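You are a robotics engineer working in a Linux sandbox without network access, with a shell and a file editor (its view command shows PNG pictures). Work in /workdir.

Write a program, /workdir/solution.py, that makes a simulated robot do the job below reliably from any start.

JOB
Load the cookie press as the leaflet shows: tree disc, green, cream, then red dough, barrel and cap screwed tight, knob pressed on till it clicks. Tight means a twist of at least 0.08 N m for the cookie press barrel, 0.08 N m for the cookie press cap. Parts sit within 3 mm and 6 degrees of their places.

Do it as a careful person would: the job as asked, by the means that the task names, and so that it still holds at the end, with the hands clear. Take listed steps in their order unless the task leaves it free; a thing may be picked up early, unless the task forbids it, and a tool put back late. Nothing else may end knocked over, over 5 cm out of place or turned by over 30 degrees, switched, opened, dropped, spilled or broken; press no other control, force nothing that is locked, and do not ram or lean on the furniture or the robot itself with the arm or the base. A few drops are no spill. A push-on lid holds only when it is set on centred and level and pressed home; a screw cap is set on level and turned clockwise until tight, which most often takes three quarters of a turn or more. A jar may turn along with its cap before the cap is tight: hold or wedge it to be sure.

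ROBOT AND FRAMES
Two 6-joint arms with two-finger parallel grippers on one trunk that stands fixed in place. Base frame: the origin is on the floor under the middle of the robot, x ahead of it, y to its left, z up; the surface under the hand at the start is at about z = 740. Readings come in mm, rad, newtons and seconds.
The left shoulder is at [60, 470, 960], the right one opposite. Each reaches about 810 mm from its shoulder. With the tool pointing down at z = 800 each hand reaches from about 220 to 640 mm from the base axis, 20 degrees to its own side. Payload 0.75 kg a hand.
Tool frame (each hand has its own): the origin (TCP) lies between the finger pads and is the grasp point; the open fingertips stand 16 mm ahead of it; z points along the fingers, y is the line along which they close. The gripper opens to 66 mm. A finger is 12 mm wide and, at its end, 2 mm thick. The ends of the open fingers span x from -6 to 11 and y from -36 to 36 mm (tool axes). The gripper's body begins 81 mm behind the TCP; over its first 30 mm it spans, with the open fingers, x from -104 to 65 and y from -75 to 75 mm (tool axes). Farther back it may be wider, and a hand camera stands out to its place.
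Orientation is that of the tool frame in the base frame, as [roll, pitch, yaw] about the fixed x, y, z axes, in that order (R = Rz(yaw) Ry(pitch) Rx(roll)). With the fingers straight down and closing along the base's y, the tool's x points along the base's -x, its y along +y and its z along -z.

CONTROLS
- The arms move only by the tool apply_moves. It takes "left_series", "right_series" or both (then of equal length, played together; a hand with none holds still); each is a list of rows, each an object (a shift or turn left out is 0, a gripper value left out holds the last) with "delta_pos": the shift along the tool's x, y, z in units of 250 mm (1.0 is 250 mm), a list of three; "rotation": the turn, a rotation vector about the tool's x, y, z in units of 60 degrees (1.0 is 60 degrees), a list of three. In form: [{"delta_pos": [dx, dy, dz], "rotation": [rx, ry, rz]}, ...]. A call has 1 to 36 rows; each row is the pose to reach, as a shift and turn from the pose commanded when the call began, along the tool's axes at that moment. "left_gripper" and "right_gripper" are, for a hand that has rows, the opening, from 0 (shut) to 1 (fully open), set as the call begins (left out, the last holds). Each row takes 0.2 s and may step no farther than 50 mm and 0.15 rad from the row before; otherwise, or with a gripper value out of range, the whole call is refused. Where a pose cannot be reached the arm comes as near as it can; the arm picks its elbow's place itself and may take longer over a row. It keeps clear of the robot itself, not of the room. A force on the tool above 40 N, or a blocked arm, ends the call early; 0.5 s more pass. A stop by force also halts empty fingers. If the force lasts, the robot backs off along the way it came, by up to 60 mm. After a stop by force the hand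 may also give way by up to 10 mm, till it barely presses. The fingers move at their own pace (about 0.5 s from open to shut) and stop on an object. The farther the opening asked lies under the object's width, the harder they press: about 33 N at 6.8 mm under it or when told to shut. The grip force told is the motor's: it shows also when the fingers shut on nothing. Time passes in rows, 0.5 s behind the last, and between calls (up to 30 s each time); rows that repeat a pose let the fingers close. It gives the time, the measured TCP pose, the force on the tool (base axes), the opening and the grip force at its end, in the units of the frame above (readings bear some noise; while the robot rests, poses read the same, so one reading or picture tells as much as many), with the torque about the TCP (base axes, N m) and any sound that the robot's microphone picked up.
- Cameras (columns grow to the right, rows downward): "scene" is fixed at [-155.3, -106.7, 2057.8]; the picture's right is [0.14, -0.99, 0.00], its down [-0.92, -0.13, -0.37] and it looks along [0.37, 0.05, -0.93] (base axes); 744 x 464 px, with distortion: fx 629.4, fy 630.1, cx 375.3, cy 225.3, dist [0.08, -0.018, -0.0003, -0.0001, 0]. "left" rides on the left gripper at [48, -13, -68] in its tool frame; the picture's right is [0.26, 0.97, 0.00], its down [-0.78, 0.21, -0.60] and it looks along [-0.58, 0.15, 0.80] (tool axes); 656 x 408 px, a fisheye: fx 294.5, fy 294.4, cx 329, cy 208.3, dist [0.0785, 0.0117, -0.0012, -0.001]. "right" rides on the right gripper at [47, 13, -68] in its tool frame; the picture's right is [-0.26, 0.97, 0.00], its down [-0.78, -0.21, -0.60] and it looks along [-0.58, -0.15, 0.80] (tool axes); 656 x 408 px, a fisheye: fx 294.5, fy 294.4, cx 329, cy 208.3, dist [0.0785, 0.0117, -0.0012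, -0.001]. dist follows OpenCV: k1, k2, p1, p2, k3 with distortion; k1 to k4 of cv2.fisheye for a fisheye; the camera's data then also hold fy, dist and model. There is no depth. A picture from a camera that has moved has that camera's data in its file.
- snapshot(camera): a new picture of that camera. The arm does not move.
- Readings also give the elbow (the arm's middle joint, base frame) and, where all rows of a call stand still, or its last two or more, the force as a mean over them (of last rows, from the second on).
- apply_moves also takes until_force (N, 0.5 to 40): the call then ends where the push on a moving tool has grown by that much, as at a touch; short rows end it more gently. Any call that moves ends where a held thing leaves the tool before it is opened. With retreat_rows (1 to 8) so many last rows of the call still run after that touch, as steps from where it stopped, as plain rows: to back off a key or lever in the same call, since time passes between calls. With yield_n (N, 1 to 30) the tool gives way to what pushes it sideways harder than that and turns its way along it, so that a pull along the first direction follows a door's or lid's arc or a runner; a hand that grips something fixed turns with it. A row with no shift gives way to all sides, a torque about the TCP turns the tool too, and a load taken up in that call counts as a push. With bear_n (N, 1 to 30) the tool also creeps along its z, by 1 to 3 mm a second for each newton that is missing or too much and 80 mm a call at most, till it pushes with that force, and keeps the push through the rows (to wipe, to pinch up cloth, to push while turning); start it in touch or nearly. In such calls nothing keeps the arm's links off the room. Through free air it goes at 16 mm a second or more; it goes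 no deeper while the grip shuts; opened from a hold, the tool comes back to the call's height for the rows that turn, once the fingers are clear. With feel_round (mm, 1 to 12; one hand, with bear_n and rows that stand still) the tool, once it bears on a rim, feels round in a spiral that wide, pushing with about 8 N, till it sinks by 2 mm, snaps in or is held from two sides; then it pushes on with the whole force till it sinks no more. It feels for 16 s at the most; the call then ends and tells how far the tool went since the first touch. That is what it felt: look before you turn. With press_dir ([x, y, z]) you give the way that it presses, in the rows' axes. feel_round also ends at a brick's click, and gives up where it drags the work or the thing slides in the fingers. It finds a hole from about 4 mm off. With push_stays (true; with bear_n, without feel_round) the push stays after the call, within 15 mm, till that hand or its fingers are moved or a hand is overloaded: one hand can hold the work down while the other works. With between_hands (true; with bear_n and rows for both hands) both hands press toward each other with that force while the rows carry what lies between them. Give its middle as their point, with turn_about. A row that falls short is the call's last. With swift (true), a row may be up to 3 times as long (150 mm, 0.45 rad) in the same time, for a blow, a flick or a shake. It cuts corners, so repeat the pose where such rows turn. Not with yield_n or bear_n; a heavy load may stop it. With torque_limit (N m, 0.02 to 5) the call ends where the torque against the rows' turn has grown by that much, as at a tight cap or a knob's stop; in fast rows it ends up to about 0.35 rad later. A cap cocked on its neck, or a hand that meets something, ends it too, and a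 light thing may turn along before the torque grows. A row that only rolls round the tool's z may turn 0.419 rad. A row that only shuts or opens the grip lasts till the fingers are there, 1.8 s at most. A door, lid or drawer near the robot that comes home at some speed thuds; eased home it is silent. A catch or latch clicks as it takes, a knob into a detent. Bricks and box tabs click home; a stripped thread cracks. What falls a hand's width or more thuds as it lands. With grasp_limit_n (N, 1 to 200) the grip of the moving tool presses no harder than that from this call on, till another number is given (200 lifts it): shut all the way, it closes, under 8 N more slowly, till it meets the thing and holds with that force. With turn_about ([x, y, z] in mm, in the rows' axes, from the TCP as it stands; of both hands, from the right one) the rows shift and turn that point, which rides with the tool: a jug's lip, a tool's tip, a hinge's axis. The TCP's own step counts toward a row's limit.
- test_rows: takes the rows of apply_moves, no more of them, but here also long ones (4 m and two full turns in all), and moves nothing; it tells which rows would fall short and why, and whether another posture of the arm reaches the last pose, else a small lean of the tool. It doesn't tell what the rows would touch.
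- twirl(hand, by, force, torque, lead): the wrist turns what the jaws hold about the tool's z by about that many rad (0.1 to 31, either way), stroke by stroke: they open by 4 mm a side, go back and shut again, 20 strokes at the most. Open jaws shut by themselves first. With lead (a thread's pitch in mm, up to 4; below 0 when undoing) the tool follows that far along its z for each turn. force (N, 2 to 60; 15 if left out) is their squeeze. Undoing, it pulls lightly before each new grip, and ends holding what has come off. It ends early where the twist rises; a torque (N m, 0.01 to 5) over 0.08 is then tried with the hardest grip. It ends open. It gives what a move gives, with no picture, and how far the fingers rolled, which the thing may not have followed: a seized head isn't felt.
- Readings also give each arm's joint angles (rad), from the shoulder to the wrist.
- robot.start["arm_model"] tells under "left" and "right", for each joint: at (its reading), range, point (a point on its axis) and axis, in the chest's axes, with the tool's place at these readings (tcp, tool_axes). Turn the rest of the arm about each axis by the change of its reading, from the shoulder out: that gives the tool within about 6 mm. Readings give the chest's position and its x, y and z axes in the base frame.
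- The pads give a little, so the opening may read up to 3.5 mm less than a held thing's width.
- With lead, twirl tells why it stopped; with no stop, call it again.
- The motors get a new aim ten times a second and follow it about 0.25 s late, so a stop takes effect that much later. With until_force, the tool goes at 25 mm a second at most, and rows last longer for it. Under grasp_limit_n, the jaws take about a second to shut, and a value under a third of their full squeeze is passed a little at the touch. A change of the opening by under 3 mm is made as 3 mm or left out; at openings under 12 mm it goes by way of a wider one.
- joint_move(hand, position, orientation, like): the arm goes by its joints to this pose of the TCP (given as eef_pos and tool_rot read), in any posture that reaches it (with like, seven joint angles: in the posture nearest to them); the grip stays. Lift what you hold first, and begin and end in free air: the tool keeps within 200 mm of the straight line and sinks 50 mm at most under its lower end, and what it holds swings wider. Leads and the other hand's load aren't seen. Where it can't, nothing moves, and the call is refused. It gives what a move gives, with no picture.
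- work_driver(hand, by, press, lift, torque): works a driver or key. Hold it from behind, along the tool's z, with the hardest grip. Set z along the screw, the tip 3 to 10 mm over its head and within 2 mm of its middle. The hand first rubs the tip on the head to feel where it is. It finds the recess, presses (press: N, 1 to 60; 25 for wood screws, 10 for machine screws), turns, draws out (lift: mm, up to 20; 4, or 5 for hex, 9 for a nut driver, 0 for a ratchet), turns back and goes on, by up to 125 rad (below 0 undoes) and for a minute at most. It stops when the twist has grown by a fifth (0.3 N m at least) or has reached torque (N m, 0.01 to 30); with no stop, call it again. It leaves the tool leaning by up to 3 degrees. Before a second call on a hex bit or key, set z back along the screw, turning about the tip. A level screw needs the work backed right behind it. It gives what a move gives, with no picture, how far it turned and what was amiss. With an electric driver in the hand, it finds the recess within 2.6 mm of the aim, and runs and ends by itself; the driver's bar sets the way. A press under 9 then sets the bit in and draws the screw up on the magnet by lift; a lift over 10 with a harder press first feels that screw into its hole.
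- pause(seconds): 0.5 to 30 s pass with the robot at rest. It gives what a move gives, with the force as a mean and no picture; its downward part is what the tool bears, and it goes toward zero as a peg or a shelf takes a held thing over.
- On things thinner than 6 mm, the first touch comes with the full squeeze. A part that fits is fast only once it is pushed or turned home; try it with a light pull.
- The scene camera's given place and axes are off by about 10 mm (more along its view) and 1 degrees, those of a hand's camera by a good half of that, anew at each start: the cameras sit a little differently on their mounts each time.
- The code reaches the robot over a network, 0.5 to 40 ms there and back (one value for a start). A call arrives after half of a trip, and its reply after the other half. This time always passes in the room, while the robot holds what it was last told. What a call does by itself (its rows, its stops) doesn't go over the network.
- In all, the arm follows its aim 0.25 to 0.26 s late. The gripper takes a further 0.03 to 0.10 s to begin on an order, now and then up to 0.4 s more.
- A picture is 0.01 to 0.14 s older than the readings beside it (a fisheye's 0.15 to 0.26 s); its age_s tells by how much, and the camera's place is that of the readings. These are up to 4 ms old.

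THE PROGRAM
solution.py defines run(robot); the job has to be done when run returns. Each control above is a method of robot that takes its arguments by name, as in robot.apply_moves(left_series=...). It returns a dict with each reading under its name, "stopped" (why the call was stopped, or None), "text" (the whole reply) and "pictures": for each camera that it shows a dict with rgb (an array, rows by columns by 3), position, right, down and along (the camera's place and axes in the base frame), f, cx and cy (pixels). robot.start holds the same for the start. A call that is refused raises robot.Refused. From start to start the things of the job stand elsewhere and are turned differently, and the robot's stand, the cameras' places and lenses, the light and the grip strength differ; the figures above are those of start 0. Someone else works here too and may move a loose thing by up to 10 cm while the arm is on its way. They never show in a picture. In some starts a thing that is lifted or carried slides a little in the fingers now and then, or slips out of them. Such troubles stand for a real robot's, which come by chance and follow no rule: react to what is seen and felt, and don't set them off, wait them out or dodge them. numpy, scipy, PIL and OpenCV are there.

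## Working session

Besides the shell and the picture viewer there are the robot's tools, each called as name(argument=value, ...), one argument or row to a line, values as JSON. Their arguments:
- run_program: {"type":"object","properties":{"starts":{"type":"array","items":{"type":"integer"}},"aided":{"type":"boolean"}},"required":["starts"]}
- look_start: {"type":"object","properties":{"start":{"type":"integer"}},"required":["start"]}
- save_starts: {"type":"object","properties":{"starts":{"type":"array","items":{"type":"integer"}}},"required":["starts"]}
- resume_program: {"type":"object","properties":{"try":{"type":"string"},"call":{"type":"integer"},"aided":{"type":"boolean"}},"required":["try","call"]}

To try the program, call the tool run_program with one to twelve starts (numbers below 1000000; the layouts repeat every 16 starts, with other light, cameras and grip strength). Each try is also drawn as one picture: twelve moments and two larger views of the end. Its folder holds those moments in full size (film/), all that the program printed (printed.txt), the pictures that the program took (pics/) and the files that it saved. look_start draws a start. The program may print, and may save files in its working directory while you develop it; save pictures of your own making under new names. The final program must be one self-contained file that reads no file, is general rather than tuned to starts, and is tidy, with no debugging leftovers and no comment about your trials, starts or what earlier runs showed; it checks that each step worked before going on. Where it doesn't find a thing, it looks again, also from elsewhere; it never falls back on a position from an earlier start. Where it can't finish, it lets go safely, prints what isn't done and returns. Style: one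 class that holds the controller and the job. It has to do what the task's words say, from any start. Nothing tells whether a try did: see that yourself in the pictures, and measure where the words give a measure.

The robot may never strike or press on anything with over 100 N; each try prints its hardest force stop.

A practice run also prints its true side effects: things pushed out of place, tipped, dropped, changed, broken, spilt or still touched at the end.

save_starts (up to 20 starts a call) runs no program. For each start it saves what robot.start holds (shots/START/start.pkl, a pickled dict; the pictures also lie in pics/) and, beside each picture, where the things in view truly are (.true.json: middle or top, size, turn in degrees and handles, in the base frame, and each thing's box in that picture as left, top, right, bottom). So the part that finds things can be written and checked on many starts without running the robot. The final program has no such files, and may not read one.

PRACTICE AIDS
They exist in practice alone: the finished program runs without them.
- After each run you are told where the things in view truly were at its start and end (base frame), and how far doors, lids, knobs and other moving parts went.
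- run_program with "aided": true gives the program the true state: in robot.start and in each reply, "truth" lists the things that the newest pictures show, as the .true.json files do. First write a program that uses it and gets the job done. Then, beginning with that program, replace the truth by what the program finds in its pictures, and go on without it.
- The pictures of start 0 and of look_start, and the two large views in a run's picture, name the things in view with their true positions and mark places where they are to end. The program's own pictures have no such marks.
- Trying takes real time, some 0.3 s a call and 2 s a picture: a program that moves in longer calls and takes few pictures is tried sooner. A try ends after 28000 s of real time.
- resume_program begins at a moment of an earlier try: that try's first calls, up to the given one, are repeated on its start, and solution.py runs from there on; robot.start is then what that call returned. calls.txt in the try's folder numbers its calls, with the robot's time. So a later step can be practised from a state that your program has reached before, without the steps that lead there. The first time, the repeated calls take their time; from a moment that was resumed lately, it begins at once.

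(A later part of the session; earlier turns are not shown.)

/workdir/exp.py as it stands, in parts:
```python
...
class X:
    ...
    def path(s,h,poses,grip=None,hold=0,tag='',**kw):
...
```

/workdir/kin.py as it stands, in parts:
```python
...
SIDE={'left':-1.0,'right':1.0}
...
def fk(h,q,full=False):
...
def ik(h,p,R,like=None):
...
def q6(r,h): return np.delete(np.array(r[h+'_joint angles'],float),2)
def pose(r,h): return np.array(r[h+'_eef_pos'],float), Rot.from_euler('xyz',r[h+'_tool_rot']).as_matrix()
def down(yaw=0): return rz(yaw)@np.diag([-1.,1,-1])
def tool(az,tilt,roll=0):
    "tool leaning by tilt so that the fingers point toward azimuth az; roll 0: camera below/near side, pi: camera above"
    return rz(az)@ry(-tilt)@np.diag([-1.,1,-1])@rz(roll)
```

```bash
cd /workdir; cat /tmp/ba.py; cat /tmp/o.py; python3 -c "
import json;d=json.load(open('shots/0/true.json')) if __import__('os').path.exists('shots/0/true.json') else None;print(d)"; ls shots/0 shots/0/*; python3 - <<'E'
import pickle
D=pickle.load(open('runs/007_start2/data.pkl','rb'))
print(D['shots'][0]['truth'])
E
```

```text
import sys; sys.path.insert(0,'/workdir')
import pickle,json; from kin import *; from shapes import *
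np.set_printoptions(precision=2,suppress=True,linewidth=200)
V,OB=pickle.load(open('views.pkl','rb'))
def prof(n,v):
    if n=='foot': R,r,zf,z2,ri,zl,rh,rc,H=v; return [(rh,0),(R,0),(R,zf),(r,z2),(r,H),(rc,H),(ri,H-2),(ri,zl),(rh,zl)]
    if n=='cap': R,z,rb,rh,H=v; return [(23.5,0),(R,0),(R,z),(rb,z),(rb,H),(rh,H),(rh,15),(23.5,15)]
    if n=='dough': R,c,H=v; return [(0,0),(R-c,0),(R,c),(R,H-c),(R-c,H),(0,H)]
    if n=='disc': R,H=v; return [(0,0),(R,0),(R,H),(0,H)]
    if n=='knob': rn,z1,R,z2,z3,r4,z4,r5,z5=v; return [(0,0),(rn,0),(rn,z1),(17,z1),(R,z2),(R,z3),(r4,z4),(r5,z5),(0,z5)]
    if n=='plunger': R,z,r,z2,rt,H=v; return [(0,0),(R,0),(R,z),(r,z),(r,z2),(rt,H),(0,H)]
S0=dict(foot=[34,26.5,3,10,23.5,10,18,25,28],cap=[27.5,18,11,6.5,26],dough=[18.2,1.5,28],disc=[23,3],knob=[13,15,20,18,25,18.5,28,15,29],plunger=[19.2,10,6,98,4.5,100])
SG=dict(foot=[.3,2,2,3,2,3,2,2,.3],cap=[.3,2,2,2,.3],dough=[.3,1,.3],disc=[.3,.3],knob=[2,2,.3,2,2,2,1,2,.3],plunger=[.3,2,1,2,2,.3])
names=list(S0); idx={};x0=[];sg=[]
def add(k,v,s): idx[k]=slice(len(x0),len(x0)+len(v)); x0.extend(v); sg.extend(np.broadcast_to(s,len(v)))
for n in names: add(n,S0[n],SG[n])
for k,(n,p) in enumerate(OB): add(k,p,[.3,.3,.1])
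MODE=sys.argv[1] if len(sys.argv)>1 else ''
for h in SIDE:
    add(h+'mount',[0]*6,[1.5,1,1.5,.01,.01,.01]); add(h+'off',[0]*6,.05); add(h+'base',[0]*6,[3,3,3,.01,.01,.01] if 'b' in MODE else 1e-6); add(h+'sag',[0]*3,.02 if 's' in MODE else 1e-6); add(h+'tool',[0]*5,[3,3,3,.03,.03] if 't' in MODE else 1e-6); add(h+'f',[0],.01 if 'f' in MODE else 1e-6)
ng=len(x0)
for i,v in enumerate(V): add(('v',i),[0]*6,[.005,.005,.005,.005,.005,.005])
x0=np.array(x0,float); sg=np.array(sg,float); x=x0.copy()
def campose(x,i):
    v=V[i];h=v['h']; q=v['q']; p,R,J=fk(h,q,True); S=np.array([60,-470*SIDE[h],960.])
    lev=np.array([np.hypot(*(p-S)[:2])/400,np.sin(q[1]+q[2])+0.4*np.hypot(*R[:2,2]),J[2,4]/200]); s=x[idx[h+'sag']]*lev
    q=q+x[idx[h+'off']]+x[idx[('v',i)]]+[0,s[0],s[1],0,s[2],0]; p,R=fk(h,q); b=x[idx[h+'base']]; B=rotv(b[3:]); p=S+B@(p-S)+b[:3]; R=B@R
    t=x[idx[h+'tool']]; p=p+R@t[:3]; R=R@rotv([t[3],t[4],0])
    m=x[idx[h+'mount']]; return R@rotv(m[3:])@v['Rc'],p+R@(v['tc']+m[:3])
def setc(x,i): c=V[i]['c']; c.R,c.t=campose(x,i); c.f=np.array([294.5,294.4])*(1+x[idx[V[i]['h']+'f']]); return c
for it,L in enumerate([3,3,3,2,2,2]):
    for n in names: SH[n]=Shape(prof(n,x[idx[n]]),SH[n].crease)
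    H=np.diag(1/sg**2); gr=(x-x0)/sg**2; tot=[]
    for i,v in enumerate(V):
        c=v['c'] if it==0 or (it==1 and False) else setc(x,i); G=[]
        if it==0 and v['med']>0.6: continue
        for k,(n,_) in enumerate(OB):
            pos=x[idx[k]]
            if (c.R.T@(pos-c.t))[2]<20: continue
            o=SH[n].outline(c.t-pos,step=3); P,T=SH[n].points(o); uv,nn=normals(c,P+pos,T); ok=c.inside(uv); ok[ok]=~v['m'][uv[ok,1].astype(int),uv[ok,0].astype(int)]
            if ok.sum()<8: continue
            of,st=edges(c,uv[ok],nn[ok],L); G.append((k,n,o[ok],uv[ok]+nn[ok]*of[:,None],nn[ok],st>4))
        def f(x):
            c=setc(x,i); return np.concatenate([((c.project(SH[n].points(o,np.array(prof(n,x[idx[n]])))[0]+x[idx[k]])-m)*nn).sum(1)*w for k,n,o,m,nn,w in G])
        r=f(x); cols=np.concatenate([np.arange(len(x))[idx[k]] for k in set([g[0] for g in G]+[g[1] for g in G])|{('v',i)}|{v['h']+a for a in('mount','off','base','sag','tool','f')}])
        J=np.array([(f(x+np.eye(len(x))[j]*1e-5)-r)/1e-5 for j in cols]).T; W=np.ones(len(r)) if it==0 else 1/(1+(r/.6)**2)
        H[np.ix_(cols,cols)]+=J.T@(J*W[:,None]); gr[cols]+=J.T@(W*r); tot.append(np.median(abs(r)))
    x-=np.linalg.solve(H,gr); print(it,np.mean(tot),np.max(tot))
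for k in idx:
    if isinstance(k,str): print(k,x[idx[k]]*(1000 if k[-3:] in('off','sag') or k[-1]=='f' else np.array([1,1,1,1000,1000,1000])[:len(x[idx[k]])] if k[-4:] in('base','tool','ount') else 1))
for h in SIDE:
    A=np.array([x[idx[('v',i)]] for i,v in enumerate(V) if v['h']==h])*1000; print(h,'slack',A.std(0)); 
    if 'v' in MODE: print(np.c_[A,[v['q'] for v in V if v['h']==h]][::2])
for i in range(len(V)): setc(x,i)
pickle.dump((V,OB,x,idx,SH),open('ba.pkl','wb'))
import sys; sys.path.insert(0,'/workdir')
import pickle,json; from kin import *; from shapes import *
np.set_printoptions(precision=2,suppress=True,linewidth=200)
D=pickle.load(open('runs/005_start16/data.pkl','rb')); g,X=pickle.load(open('fing.pkl','rb'))
D2=pickle.load(open('runs/004_start16/data.pkl','rb'))
TH=[t for t in json.load(open('shots/0/pics/000_scene.true.json'))['things'] if kind(t['name']) and 'barrel' not in t['name']]
OB=[(kind(t['name']),np.array(t['centre'][:2]+[t['foot_top_z'][0]])) for t in TH]
V=[]
for s in D['shots']+D2['shots'][:7]:
    if s['tag']=='finger': continue
    h=s['cam']; c=Cam(s['pic']); p,R=pose(s['r'],h); x=X[(16,h)]
    Rc=rotv(x[3:]*1e-2)@R.T@c.R; tc=R.T@(c.t-p)+x[:3]; c.R=R@Rc; c.t=p+R@tc
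    m=finger_mask(c,R,p,66)
    R0,t0=c.R.copy(),c.t.copy()
    def gather():
        out=[]
        for k,(n,pos) in enumerate(OB):
            if (c.R.T@(pos-c.t))[2]<20: continue
            o=SH[n].outline(c.t-pos,step=3); P,T=SH[n].points(o); uv,nn=normals(c,P+pos,T); ok=c.inside(uv)
            ok[ok]=~m[uv[ok,1].astype(int),uv[ok,0].astype(int)]
            out.append((k,o[ok],P[ok]+pos,T[ok]))
        return out
    G=gather(); P=np.vstack([a[2] for a in G]); T=np.vstack([a[3] for a in G])
    if len(P)<40: continue
    gx=cv2.Sobel(cv2.GaussianBlur(c.rgb,(0,0),1.5),cv2.CV_32F,1,0); gy=cv2.Sobel(cv2.GaussianBlur(c.rgb,(0,0),1.5),cv2.CV_32F,0,1); gx[m]=0; gy[m]=0
    uv,nn=normals(c,P,T); C=(P-c.t)@c.R
    def score(w):
        u=c.pix(C@rotv(w[:3])+w[3:]*100)[None]; return np.sqrt(np.linalg.norm(c.sample(u,gx)[0]*nn[:,:1]+c.sample(u,gy)[0]*nn[:,1:],axis=1)).mean()
    best=max(((score(np.array([a,b,d,0,0,0])),a,b,d) for a in np.arange(-.12,.12,.008) for b in np.arange(-.12,.12,.008) for d in np.arange(-.09,.091,.015)))
    c.R=c.R@rotv(best[1:])
    for L in (6,5,4,3,2,2):
        G=gather(); P=np.vstack([a[2] for a in G]); T=np.vstack([a[3] for a in G]); uv,nn=normals(c,P,T); o,st=edges(c,uv,nn,L); mm=uv+nn*o[:,None]
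        for _ in range(3):
            C=(P-c.t)@c.R; f=lambda w:((c.pix((C-w[3:])@rotv(w[:3]))-mm)*nn).sum(1)
            r=f(np.zeros(6)); J=np.array([(f(np.eye(6)[j]*1e-5)-r)/1e-5 for j in range(6)]).T; W=(st>4)/(1+(r/(L*.25))**2)
            H=J.T@(J*W[:,None])+np.diag([100,100,100,.01,.01,.01]); d=-np.linalg.solve(H,J.T@(W*r)); c.t=c.t+c.R@d[3:]; c.R=c.R@rotv(d[:3])
    Rt=c.R@Rc.T; pt=c.t-Rt@tc
    V.append(dict(h=h,q=q6(s['r'],h),p=p,R=R,pt=pt,Rt=Rt,c=c,m=m,med=np.median(abs(r)),n=sum(len(a[1])>15 for a in G),Rc=Rc,tc=tc,F=s['r'][h+'_wrist_force']))
    print(h,V[-1]['n'],'%.2f'%V[-1]['med'],'q',q6(s['r'],h),'dp',pt-p,'dR',np.degrees(Rot.from_matrix(Rt@R.T).as_rotvec()))
pickle.dump((V,OB),open('views.pkl','wb'))
None
shots/0/start.pkl

shots/0:
pics
start.pkl

shots/0/pics:
000_left.json
000_left.png
000_left.true.json
000_right.json
000_right.png
000_right.true.json
000_scene.json
000_scene.png
000_scene.true.json
[{'name': 'cookie press foot', 'centre': [488.0, 27.0, 764.0], 'size': [68.0, 68.0, 28.0], 'yaw': -141.0, 'tilt': 0, 'foot_top_z': [750.0, 778.0]}, {'name': 'tree disc', 'centre': [330.0, 312.0, 761.0], 'size': [46.0, 46.0, 3.0], 'yaw': -50.0, 'tilt': 0, 'foot_top_z': [760.0, 763.0]}, {'name': 'chilled green dough', 'centre': [430.0, -345.0, 760.0], 'size': [37.0, 36.0, 28.0], 'yaw': -175.0, 'tilt': 26, 'foot_top_z': [739.0, 781.0]}, {'name': 'chilled cream dough', 'centre': [433.0, -201.0, 764.0], 'size': [37.0, 36.0, 28.0], 'yaw': -13.0, 'tilt': 0, 'foot_top_z': [750.0, 778.0]}, {'name': 'chilled red dough', 'centre': [239.0, -252.0, 764.0], 'size': [37.0, 36.0, 28.0], 'yaw': -160.0, 'tilt': 0, 'foot_top_z': [750.0, 778.0]}, {'name': 'cookie press plunger', 'centre': [513.0, 231.0, 800.0], 'size': [39.0, 38.0, 100.0], 'yaw': -108.0, 'tilt': 0, 'foot_top_z':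 [750.0, 850.0]}, {'name': 'cookie press barrel', 'centre': [534.0, 161.0, 772.0], 'size': [46.0, 45.0, 125.0], 'yaw': -122.0, 'tilt': 90, 'foot_top_z': [750.0, 795.0]}, {'name': 'cookie press cap', 'centre': [540.0, -262.0, 763.0], 'size': [55.0, 55.0, 26.0], 'yaw': -151.0, 'tilt': 0, 'foot_top_z': [750.0, 776.0]}, {'name': 'cookie press knob', 'centre': [402.0, 398.0, 764.0], 'size': [40.0, 40.0, 29.0], 'yaw': 15.0, 'tilt': 0, 'foot_top_z': [750.0, 779.0]}, {'name': 'star disc', 'centre': [330.0, 397.0, 761.0], 'size': [46.0, 46.0, 3.0], 'yaw': -50.0, 'tilt': 0, 'foot_top_z': [760.0, 763.0]}, {'name': 'flower disc', 'centre': [330.0, 227.0, 761.0], 'size': [46.0, 46.0, 3.0], 'yaw': -50.0, 'tilt': 0, 'foot_top_z': [760.0, 763.0]}, {'name': 'blue work board', 'centre': [400.0, 67.0, 750.0], 'size': [800.0, 330.0, 20.0], 'yaw': -90.0, 'tilt': 0, 'foot_top_z': [740.0, 760.0]}]
```

View /workdir/start0/pics/000_scene.png

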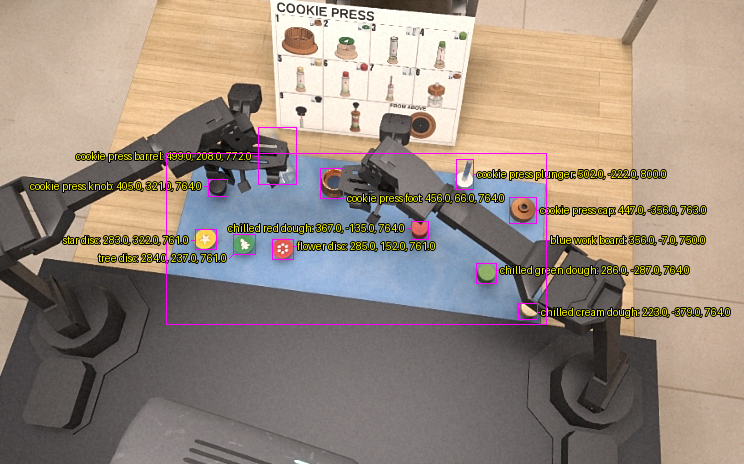

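```bash
cd /workdir; cat tools/mont.py; ls runs/007_start2/pics runs/004_start16/pics runs/002_start0/pics; python3 tools/mont.py runs/007_start2/pics/*{left,right}.png -s 0.75 -c 4
```

```text
import sys
from PIL import Image, ImageDraw
def mont(files,out,cols=2,scale=1.0,crop=None):
    ims=[Image.open(f).convert('RGB') for f in files]
    if crop: ims=[i.crop(crop) for i in ims]
    ims=[i.resize((int(i.width*scale),int(i.height*scale)),Image.LANCZOS) for i in ims]
    w=max(i.width for i in ims);h=max(i.height for i in ims)
    W=Image.new('RGB',(w*min(cols,len(ims)),h*((len(ims)+cols-1)//cols)))
    for k,i in enumerate(ims):
        ImageDraw.Draw(i).text((3,3),files[k].split('/')[-1],fill=(255,255,0))
        W.paste(i,(w*(k%cols),h*(k//cols)))
    W.save(out)
if __name__=='__main__':
    import argparse
    a=argparse.ArgumentParser(); a.add_argument('files',nargs='+'); a.add_argument('-o',default='/tmp/a.png'); a.add_argument('-c',type=int,default=2); a.add_argument('-s',type=float,default=1); a.add_argument('--crop',default=None)
    a=a.parse_args(); mont(a.files,a.o,a.c,a.s,tuple(map(int,a.crop.split(','))) if a.crop else None)
runs/002_start0/pics:
000_left.json
000_left.png
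000_right.json
000_right.png
000_scene.json
000_scene.png
005_left.json
005_left.png
007_left.json
007_left.png
011_left.json
011_left.png
013_left.json
013_left.png
015_left.json
015_left.png
018_left.json
018_left.png
020_right.json
020_right.png
024_right.json
024_right.png
027_right.json
027_right.png
028_scene.json
028_scene.png

runs/004_start16/pics:
000_left.json
000_left.png
000_right.json
000_right.png
000_scene.json
000_scene.png
063_left.json
063_left.png
068_left.json
068_left.png
072_left.json
072_left.png
077_left.json
077_left.png
083_right.json
083_right.png
088_right.json
088_right.png
093_right.json
093_right.png
096_right.json
096_right.png
100_left.json
100_left.png

runs/007_start2/pics:
000_left.json
000_left.png
000_right.json
000_right.png
000_scene.json
000_scene.png
006_left.json
006_left.png
009_left.json
009_left.png
012_left.json
012_left.png
016_left.json
016_left.png
019_left.json
019_left.png
023_left.json
023_left.png
027_left.json
027_left.png
032_right.json
032_right.png
035_right.json
035_right.png
038_right.json
038_right.png
042_right.json
042_right.png
045_right.json
045_right.png
049_right.json
049_right.png
053_right.json
053_right.png
```

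View /tmp/a.png

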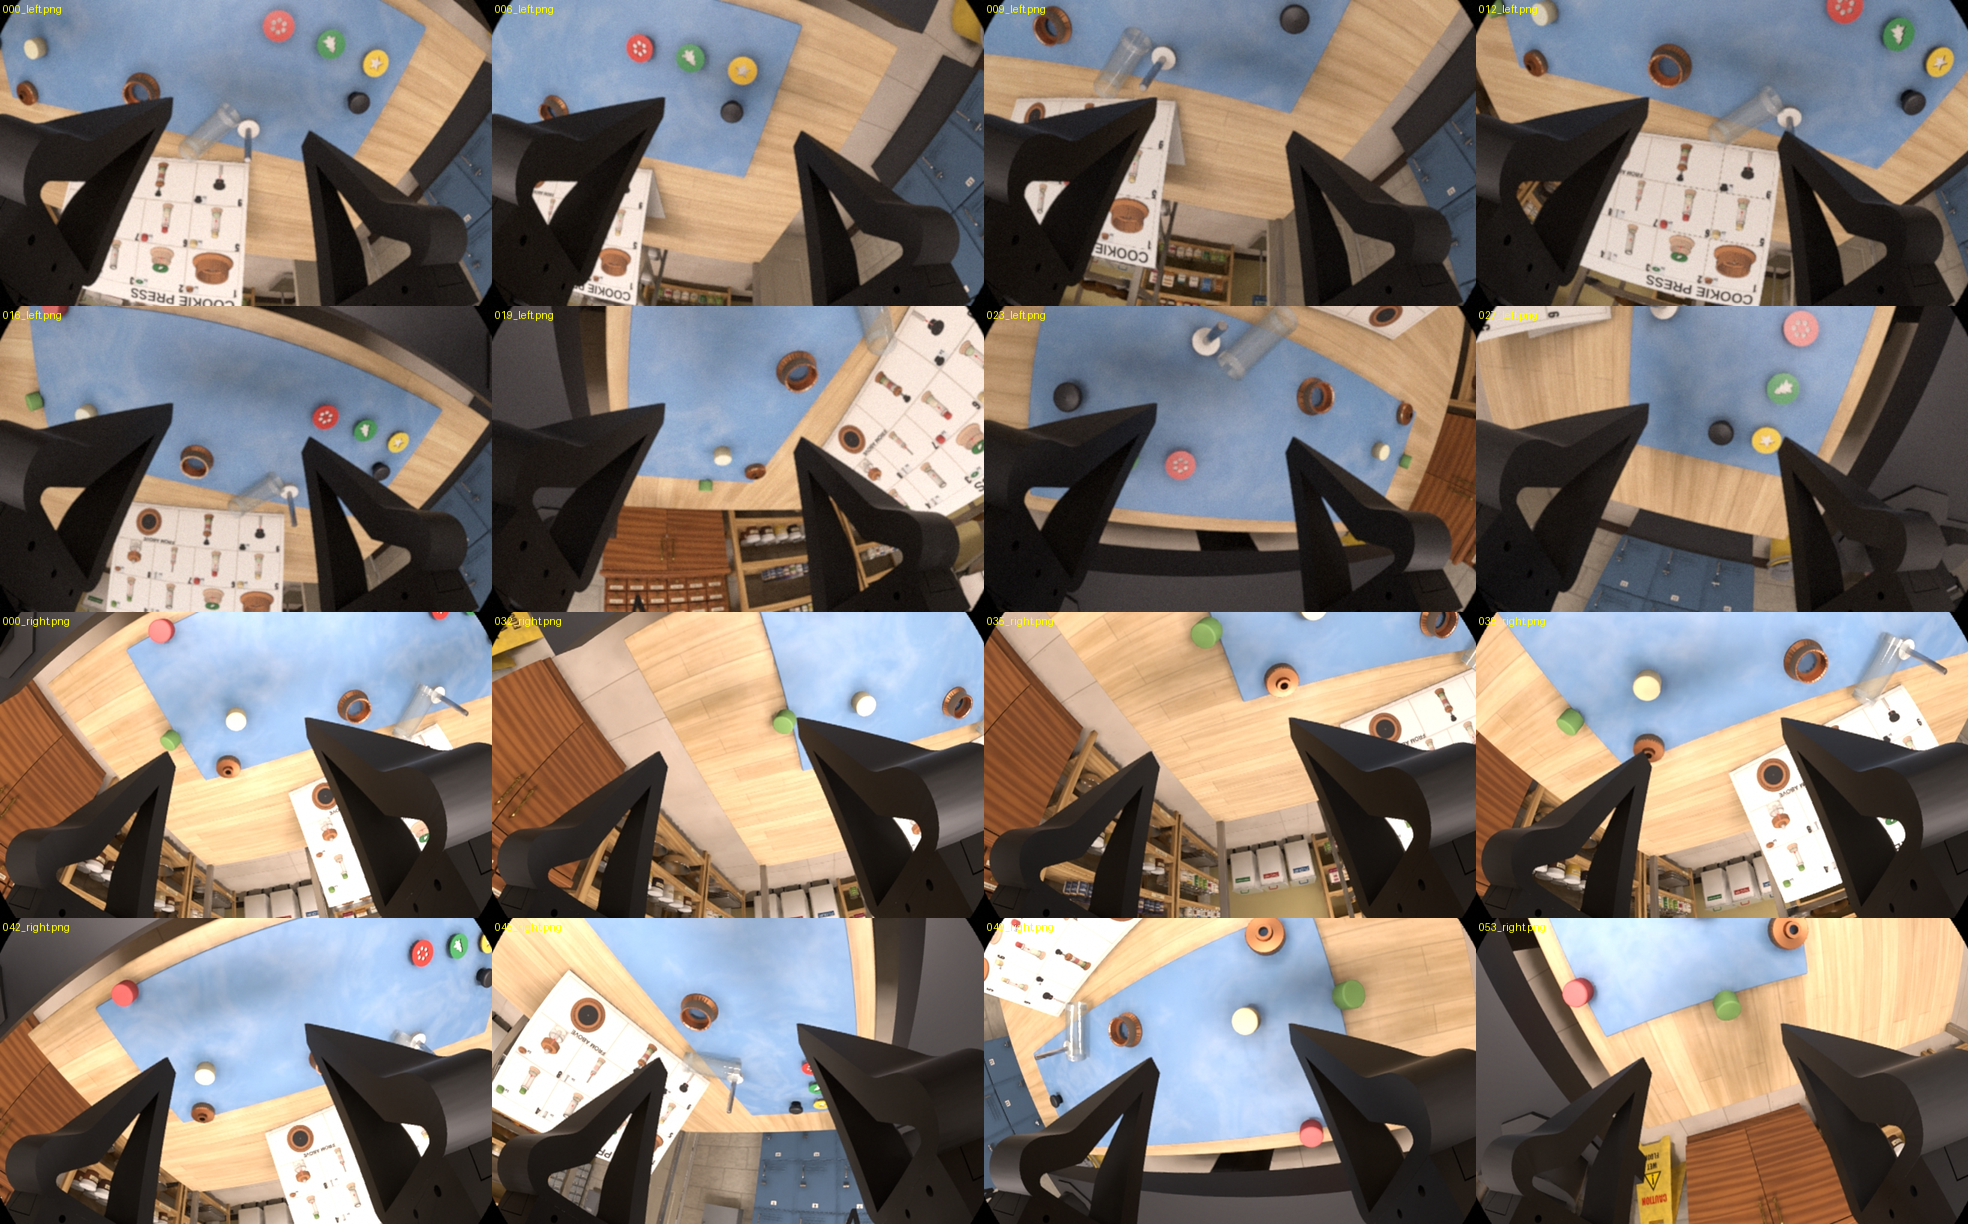

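```bash
cd /workdir; python3 tools/mont.py runs/004_start16/pics/0[6-9]*.png runs/004_start16/pics/100_left.png -s 1 -c 3; python3 - <<'E'
import pickle,numpy as np
np.set_printoptions(precision=3,suppress=True,linewidth=200)
V,OB,x,idx,SH=pickle.load(open('ba.pkl','rb'))
for k in idx:
    if isinstance(k,str): print(k,x[idx[k]])
print(OB)
E
```

```text
foot [34.224 27.053 -0.082 12.746 23.918  9.713 17.254 24.212 27.502]
cap [26.862 16.655 11.031  6.322 26.368]
dough [18.51   1.719 27.63 ]
disc [22.627  1.251]
knob [14.391 12.529 19.703 16.17  22.266 17.519 25.648 10.22  28.675]
plunger [19.2   11.825  5.707 97.746  4.483 99.867]
leftmount [-0.046  0.367  3.923  0.002 -0.007 -0.006]
leftoff [ 0.004 -0.039  0.019  0.011 -0.041  0.047]
leftbase [-0.  0. -0.  0. -0. -0.]
leftsag [ 0.017  0.008 -0.007]
lefttool [-0.  0.  0.  0. -0.]
leftf [0.]
rightmount [-0.442  0.301 -0.726 -0.001 -0.004 -0.   ]
rightoff [ 0.026  0.017 -0.002 -0.072 -0.001  0.051]
rightbase [ 0.  0.  0. -0.  0.  0.]
rightsag [-0.005 -0.004  0.01 ]
righttool [-0.  0. -0.  0. -0.]
rightf [0.]
[('foot', array([456.,  66., 750.])), ('disc', array([284., 237., 760.])), ('dough', array([ 286., -287.,  750.])), ('dough', array([ 223., -379.,  750.])), ('dough', array([ 367., -135.,  750.])), ('plunger', array([ 502., -222.,  750.])), ('cap', array([ 447., -356.,  750.])), ('knob', array([405., 321., 750.])), ('disc', array([285., 152., 760.])), ('disc', array([283., 322., 760.]))]
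```

View /tmp/a.png

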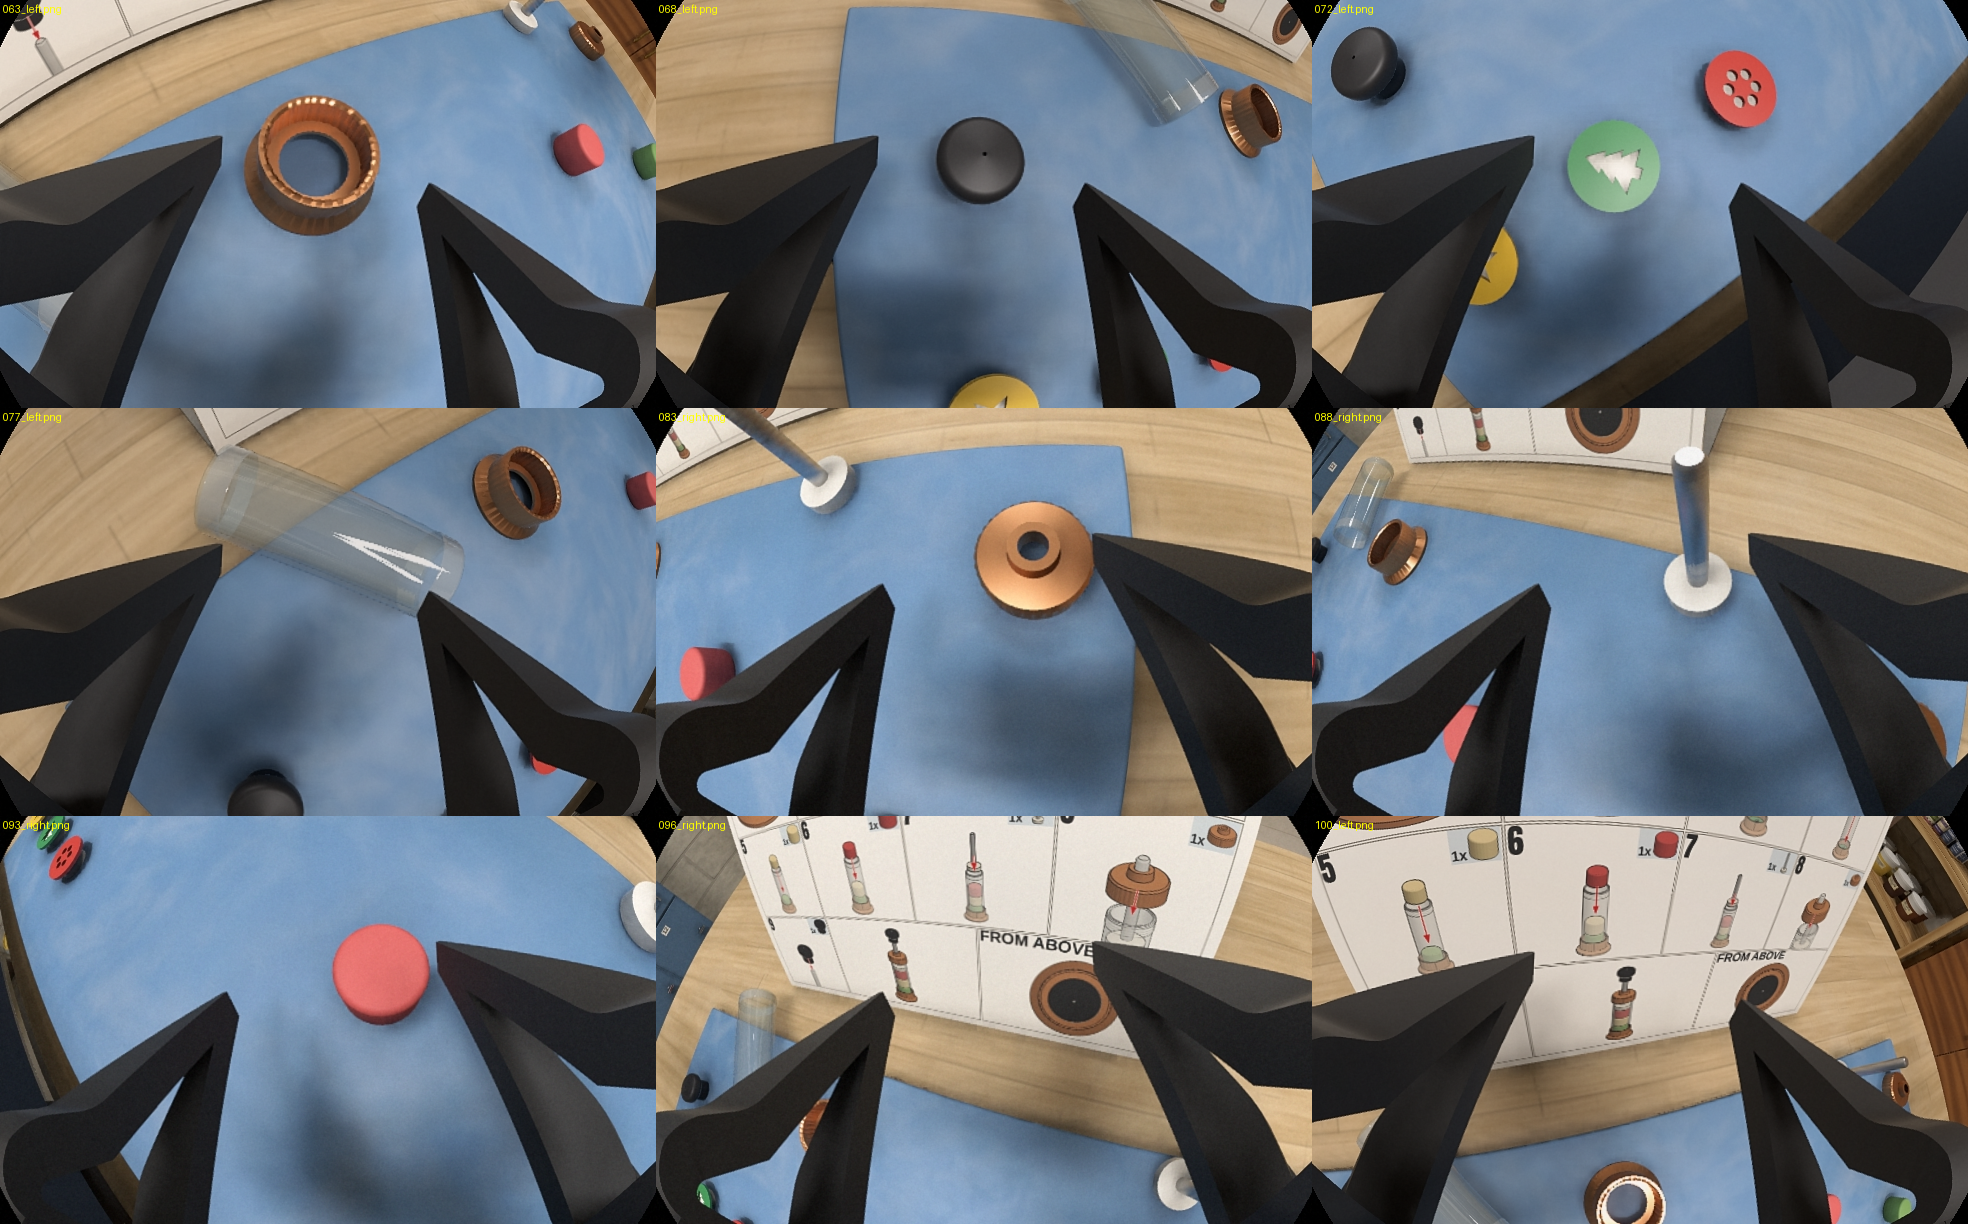

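```bash
cd /workdir; python3 - <<'E'
import pickle,numpy as np,glob,json
from kin import *
np.set_printoptions(precision=1,suppress=True,linewidth=200)
A=[]
for f in sorted(glob.glob('runs/00[457]*/data.pkl')):
    D=pickle.load(open(f,'rb')); prev={}
    for h,tag,cmd,r in D['log']:
        q=ik(h,*pose(r,h),like=q6(r,h)); qc=ik(h,*cmd,like=q6(r,h))
        if q is None or qc is None: continue
        if h in prev:
            p,R,J=fk(h,q,True); A.append((f,h,q,(q-qc)*1000,(q-prev[h])*1000,np.hypot(p[0]-60,p[1]+470*SIDE[h]),J[2]))
        prev[h]=q
for j in range(6):
    for f in sorted(set(a[0] for a in A)):
      for h in SIDE:
        B=[a for a in A if a[0]==f and a[1]==h and abs(a[4][j])>40 and abs(a[3]).max()<80]
        if len(B)<6: continue
        X=np.array([[1,np.sign(a[4][j]),a[6][j]/-400] for a in B]); y=np.array([a[3][j] for a in B])
        if j in (0,5): X=X[:,:2]
        c=np.linalg.lstsq(X,y,rcond=None)[0]; print(j,f[5:16],h,len(B),c,'%.1f'%(y-X@c).std())
for t in json.load(open('shots/16/pics/000_scene.true.json'))['things']: print(t)
E
```

```text
0 004_start16 left 16 [-0.1 -1.4] 1.8
0 005_start16 left 28 [ 0.1 -2.1] 1.6
0 005_start16 right 29 [-0.3 -2.3] 1.4
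0 007_start11 left 7 [ 1.4 -0.8] 2.2
0 007_start11 right 8 [ 1.2 -0.8] 2.9
0 007_start15 left 8 [ 0.6 -0.2] 2.2
0 007_start15 right 8 [ 1.2 -0.3] 2.4
0 007_start2/ left 7 [ 1.4 -0.8] 1.7
0 007_start2/ right 7 [ 1.8 -0.5] 2.5
0 007_start6/ left 8 [ 1.6 -2.1] 2.5
0 007_start6/ right 8 [ 1.3 -1.7] 2.2
1 004_start16 left 12 [-41.7 -16.6  48.1] 11.2
1 004_start16 right 10 [ 5.7 -9.8  6.2] 2.0
1 005_start16 left 27 [ -6.6 -11.5  19.2] 2.4
1 005_start16 right 31 [ -6.5 -11.5  19.2] 2.1
1 007_start11 left 6 [-3.8 -9.7 16.6] 2.0
1 007_start11 right 6 [-6.4 -9.4 18.7] 2.3
1 007_start15 left 6 [-2.5 -9.4 16.7] 3.9
1 007_start15 right 6 [-3.8 -8.5 16.9] 2.6
1 007_start2/ left 6 [-0.7 -9.6 14.2] 2.1
1 007_start2/ right 6 [ -3.9 -10.   15.7] 3.8
1 007_start6/ left 6 [-2.4 -9.4 16.1] 2.3
1 007_start6/ right 6 [ -1.5 -10.5  15. ] 3.6
2 004_start16 left 15 [-0.7 -6.9  7.9] 3.4
2 005_start16 left 28 [ 7.5 -7.7  0.1] 2.8
2 005_start16 right 33 [13.  -9.2 -6.4] 2.3
2 007_start11 left 8 [-3.8 -9.  15.1] 1.1
2 007_start11 right 8 [-4.5 -8.5 16.2] 1.4
2 007_start15 left 8 [ 7.  -6.8  1. ] 2.3
2 007_start15 right 8 [10.4 -8.1 -1.3] 2.0
2 007_start2/ left 8 [ 5.5 -8.5  3.7] 1.6
2 007_start2/ right 8 [-6.7 -9.2 20.1] 2.9
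2 007_start6/ left 8 [-5.5 -8.9 16.7] 1.6
2 007_start6/ right 8 [  7.3 -10.8   0.4] 2.4
3 004_start16 left 19 [ 5.4 -5.7 61.1] 12.8
3 004_start16 right 9 [  19.9   -2.7 -116.2] 17.8
3 005_start16 left 21 [-0.5 -2.1 20.8] 2.7
3 005_start16 right 24 [ 1.2 -2.7 27.9] 2.6
4 004_start16 left 15 [-0.2 -5.9 47.3] 13.1
4 004_start16 right 11 [-0.8 -6.7  7.3] 2.4
4 005_start16 left 27 [  2.   -4.8 -15.6] 2.3
4 005_start16 right 32 [-1.5 -4.4 17.3] 3.2
4 007_start11 left 7 [-0.8 -3.4 11.2] 1.8
4 007_start11 right 6 [ 0.4 -3.4 -0.2] 1.6
4 007_start15 left 6 [  2.7  -7.  -20.8] 3.6
4 007_start15 right 6 [ 0.1 -4.9 -7.9] 4.0
4 007_start2/ left 6 [  3.1  -9.2 -44.2] 1.6
4 007_start2/ right 6 [  0.8  -5.4 -13.9] 3.1
4 007_start6/ left 6 [  3.8  -7.3 -43.7] 1.4
4 007_start6/ right 6 [-0.5 -5.  25.5] 2.2
5 004_start16 left 19 [-6.4 -5.6] 12.7
5 004_start16 right 10 [-21.5   4.3] 23.0
5 005_start16 left 31 [-0.1 -4.4] 3.7
5 005_start16 right 30 [-0.8 -4.2] 3.4
5 007_start11 left 8 [-0.3 -4.2] 3.5
5 007_start11 right 8 [-1.9 -2.2] 3.0
5 007_start15 left 8 [-0.7 -1.9] 3.3
5 007_start15 right 8 [ 0.9 -4. ] 2.9
5 007_start2/ left 8 [ 0.5 -3.6] 3.7
5 007_start2/ right 8 [ 1.5 -5.2] 3.1
5 007_start6/ left 8 [-0.  -4.6] 3.4
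5 007_start6/ right 8 [-1.  -2.7] 2.2
{'name': 'cookie press foot', 'centre': [456.0, 66.0, 764.0], 'size': [68.0, 68.0, 28.0], 'yaw': 44.0, 'tilt': 0, 'foot_top_z': [750.0, 778.0], 'box': [263, 206, 295, 229]}
{'name': 'tree disc', 'centre': [284.0, 237.0, 761.0], 'size': [46.0, 46.0, 3.0], 'yaw': -50.0, 'tilt': 0, 'foot_top_z': [760.0, 763.0], 'box': [256, 322, 278, 344]}
{'name': 'chilled green dough', 'centre': [286.0, -287.0, 764.0], 'size': [37.0, 36.0, 28.0], 'yaw': 69.0, 'tilt': 0, 'foot_top_z': [750.0, 778.0], 'box': [441, 165, 458, 184]}
{'name': 'chilled cream dough', 'centre': [223.0, -379.0, 764.0], 'size': [37.0, 36.0, 28.0], 'yaw': 76.0, 'tilt': 0, 'foot_top_z': [750.0, 778.0], 'box': [490, 159, 508, 178]}
{'name': 'chilled red dough', 'centre': [367.0, -135.0, 764.0], 'size': [37.0, 36.0, 28.0], 'yaw': -33.0, 'tilt': 0, 'foot_top_z': [750.0, 778.0], 'box': [366, 181, 384, 200]}
{'name': 'cookie press plunger', 'centre': [502.0, -222.0, 800.0], 'size': [39.0, 38.0, 100.0], 'yaw': -163.0, 'tilt': 0, 'foot_top_z': [750.0, 850.0], 'box': [355, 112, 372, 136]}
{'name': 'cookie press barrel', 'centre': [499.0, 208.0, 772.0], 'size': [46.0, 45.0, 125.0], 'yaw': 123.0, 'tilt': 90, 'foot_top_z': [750.0, 795.0], 'box': [180, 229, 222, 259]}
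{'name': 'cookie press cap', 'centre': [447.0, -356.0, 763.0], 'size': [55.0, 55.0, 26.0], 'yaw': 107.0, 'tilt': 0, 'foot_top_z': [750.0, 776.0]}
{'name': 'cookie press knob', 'centre': [405.0, 321.0, 764.0], 'size': [40.0, 40.0, 29.0], 'yaw': -21.0, 'tilt': 0, 'foot_top_z': [750.0, 779.0], 'box': [187, 305, 205, 326]}
{'name': 'flower disc', 'centre': [285.0, 152.0, 761.0], 'size': [46.0, 46.0, 3.0], 'yaw': -50.0, 'tilt': 0, 'foot_top_z': [760.0, 763.0], 'box': [288, 294, 310, 317]}
{'name': 'blue work board', 'centre': [356.0, -7.0, 750.0], 'size': [800.0, 330.0, 20.0], 'yaw': -90.0, 'tilt': 0, 'foot_top_z': [740.0, 760.0], 'box': [138, 74, 517, 423]}
{'name': 'star disc', 'centre': [283.0, 322.0, 761.0], 'size': [46.0, 46.0, 3.0], 'yaw': -50.0, 'tilt': 0, 'foot_top_z': [760.0, 763.0], 'box': [229, 349, 246, 373]}
{'name': 'cookie press leaflet', 'centre': [685.0, 18.0, 873.0], 'size': [420.0, 193.0, 265.0], 'yaw': -89.0, 'tilt': 0, 'foot_top_z': [740.0, 1005.0], 'box': [91, -6, 329, 227]}
```

```bash
cd /workdir; cat > mot.py <<'E'
import numpy as np,pickle,cv2
from kin import *
np.set_printoptions(precision=1,suppress=True,linewidth=200)
def rotv(w): return cv2.Rodrigues(np.asarray(w,float))[0]
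def logr(R): return Rot.from_matrix(R).as_rotvec()
UP=np.array([0,0,1.])
BAND=np.array([2,10.5,8,3,4.5,4])*1e-3
CAL16=dict(left=([0.004,-0.039,0.019,0.011,-0.041,0.047],[0.017,0.008,-0.007]),right=([0.026,0.017,-0.002,-0.072,-0.001,0.051],[-0.005,-0.004,0.01]))
class Arm:
    def __init__(a,h,r):
        a.h=h; a.off,a.sag=map(np.array,CAL16[h]); a.q=q6(r,h); a.read(r); a.way=np.zeros(6); a.trim=np.zeros(6); a.goal=a.q.copy(); a.aim=a.q-a.lag(a.q)
    def read(a,r):
        q=ik(a.h,*pose(r,a.h),like=q6(r,a.h)); a.q=q6(r,a.h) if q is None else q
    def err(a,q):
        p,R,J=fk(a.h,q,True); S=np.array([60,-470*SIDE[a.h],960.])
        s=a.sag*np.array([np.hypot(*(p-S)[:2])/400,np.sin(q[1]+q[2])+0.4*np.hypot(*R[:2,2]),J[2,4]/200])
        return a.off+[0,s[0],s[1],0,s[2],0]
    def pose(a,q=None):
        q=a.q if q is None else q
        return fk(a.h,q+a.err(q))
    def solve(a,p,R,like=None):
        q=ik(a.h,np.array(p,float),R,like=a.goal if like is None else like)
        if q is None: raise RuntimeError('out of reach')
        return q-a.err(q-a.err(q))
    def lag(a,q):
        p,R=fk(a.h,q); r=np.hypot(p[0]-60,p[1]+470*SIDE[a.h])
        return np.array([0,-4+17*r/400,7,0,0,0])*1e-3-a.way*BAND+a.trim
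class M:
    def __init__(s,robot):
        s.robot=robot; s.r=robot.start; s.arm={h:Arm(h,s.r) for h in SIDE}; s.shots=[]; s.log=[]
    def got(s,r):
        s.r=r
        for a in s.arm.values(): a.read(r)
    def jm(s,h,p,R,like=None):
        a=s.arm[h]; q=a.solve(p,R,like); a.way=np.sign(q-a.goal); a.goal=q; a.aim=q-a.lag(q); p,R=fk(h,a.aim)
        s.got(s.robot.joint_move(hand=h,position=list(p),orientation=list(Rot.from_matrix(R).as_euler('xyz')),like=list(np.insert(a.aim,2,0))))
    def play(s,h,Q,grip=None,**kw):
        a=s.arm[h]
        for i in range(0,len(Q),36):
            p0,R0=fk(h,a.aim); rows=[]
            for q in Q[i:i+36]:
                d=q-a.goal; a.way=np.clip(a.way+d/0.002,-1,1); a.goal=q; a.aim=q-a.lag(q); p,R=fk(h,a.aim)
                rows.append(dict(delta_pos=list(R0.T@(p-p0)/250),rotation=list(logr(R0.T@R)/np.radians(60))))
            k={h+'_series':rows}
            if grip is not None: k[h+'_gripper']=float(np.clip(grip/66,0,1))
            s.got(s.robot.apply_moves(**k,**kw)); s.log.append((h,a.aim.copy(),a.q.copy(),a.goal.copy()))
            if s.r['stopped']:
                print('STOP',s.r['stopped']); a.goal=a.q.copy(); a.aim=a.q-a.lag(a.q); break
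    def line(s,h,p,R=None,step=25,q0=None):
        a=s.arm[h]; q=a.goal if q0 is None else q0; p0,R0=a.pose(q); R=R0 if R is None else R; w=logr(R0.T@R); d=np.array(p,float)-p0
        n=int(max(1,np.ceil(np.linalg.norm(d)/step),np.ceil(np.linalg.norm(w)/0.1))); Q=[]
        for t in np.arange(1,n+1)/n: q=a.solve(p0+d*t,R0@rotv(w*t),q); Q.append(q)
        return Q
    def move(s,h,p,R=None,step=25,**kw): s.play(h,s.line(h,p,R,step),**kw)
    def jline(s,h,p,R,like=None):
        a=s.arm[h]; q=a.solve(p,R,like); q0=a.goal; n=int(np.ceil(np.abs(q-q0).sum()/0.1))
        s.play(h,[q0+(q-q0)*t for t in np.arange(1,n+1)/n])
    def settle(s,h,p,R,tol=0.5,back=None,tip=np.zeros(3),tries=4):
        a=s.arm[h]; q=a.solve(p,R); d=a.solve(np.array(p)+(-R[:,2]*14 if back is None else back),R)-q
        d=np.where(d<0,-1,1)*np.maximum(abs(d),[.006,.01,.01,.012,.012,.012]); out=[]
        for i in range(tries):
            s.play(h,s.line(h,*a.pose(q+d))+[q+d*t for t in (1,.7,.45,.25,.1,0)])
            pp,RR=a.pose(); e=pp+RR@tip-p-R@tip; out.append(e)
            if np.linalg.norm(e*[1,1,.5])<tol: break
            a.trim+=a.q-q
        print('settle',*out,'dq',(a.q-q)*1000,'trim',a.trim*1000)
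    def grip(s,h,w,**kw):
        s.play(h,[s.arm[h].goal]*1,grip=w,**kw); print('grip',s.r[h+'_width'],s.r[h+'_grip_force'])
    def snap(s,h,tag=''):
        r=s.robot.snapshot(camera=h); s.shots.append(dict(cam=h,tag=tag,pic=r['pictures'][h],truth=r.get('truth'),r={k:v for k,v in s.r.items() if k not in('pictures','arm_model')}))
        return r
    def truth(s,name,h='scene'):
        r=s.snap(h,name)
        for t in r['truth']:
            if name in t['name']: print('TRUTH',t['name'],t['centre'],'yaw',t['yaw'],'tilt',t['tilt'],t['foot_top_z']); return t
        print('TRUTH: no',name)
    def state(s,h,tag=''):
        p,R=s.arm[h].pose(); print(tag,'t',s.r['time_s'],'p',p,'F',s.r[h+'_wrist_force'],'T',s.r[h+'_wrist_torque'],'w',s.r[h+'_width'],'|',s.r['text'].split('time_s')[0][-300:].strip(),'|',[ (k,v) for k,v in s.r.items() if 'sound' in k or 'heard' in k])
    def save(s): pickle.dump(dict(log=s.log,shots=s.shots),open('data.pkl','wb'))
E
cat > solution.py <<'E'
import sys; sys.path.insert(0,'/workdir')
from mot import *
def run(robot):
    m=M(robot); h='left'
    try:
        m.jm('right',[260,-480,1040],down(0))
        R=tool(-0.8,0,np.pi); R=tool(-0.8,0,0)
        m.jm(h,[284,237,850],R)
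        R=tool(-0.8,0,0)
        d=np.array([284,237,761.5]); g=np.array([3,0,10.])
        m.settle(h,d-R@g+UP*20,R); m.snap(h)
        m.settle(h,d-R@g,R); m.snap(h)
        m.grip(h,0,grasp_limit_n=12); m.snap(h); m.state(h); print(m.r['text'])
        m.move(h,d-R@g+UP*50,step=12); m.truth('tree',h); m.state(h)
        f=np.array([456,66,778+1.5])
        m.move(h,f-R@g+UP*30); m.truth('tree',h)
        m.settle(h,f-R@g+UP*6,R); m.truth('tree',h)
        m.move(h,f-R@g+UP*2,step=2); m.state(h); m.truth('tree',h)
        m.grip(h,56); m.state(h)
        m.move(h,f-R@g+UP*40); m.truth('tree',h); m.truth('foot',h)
    finally: m.save()
E
```

```text
(no output)
```

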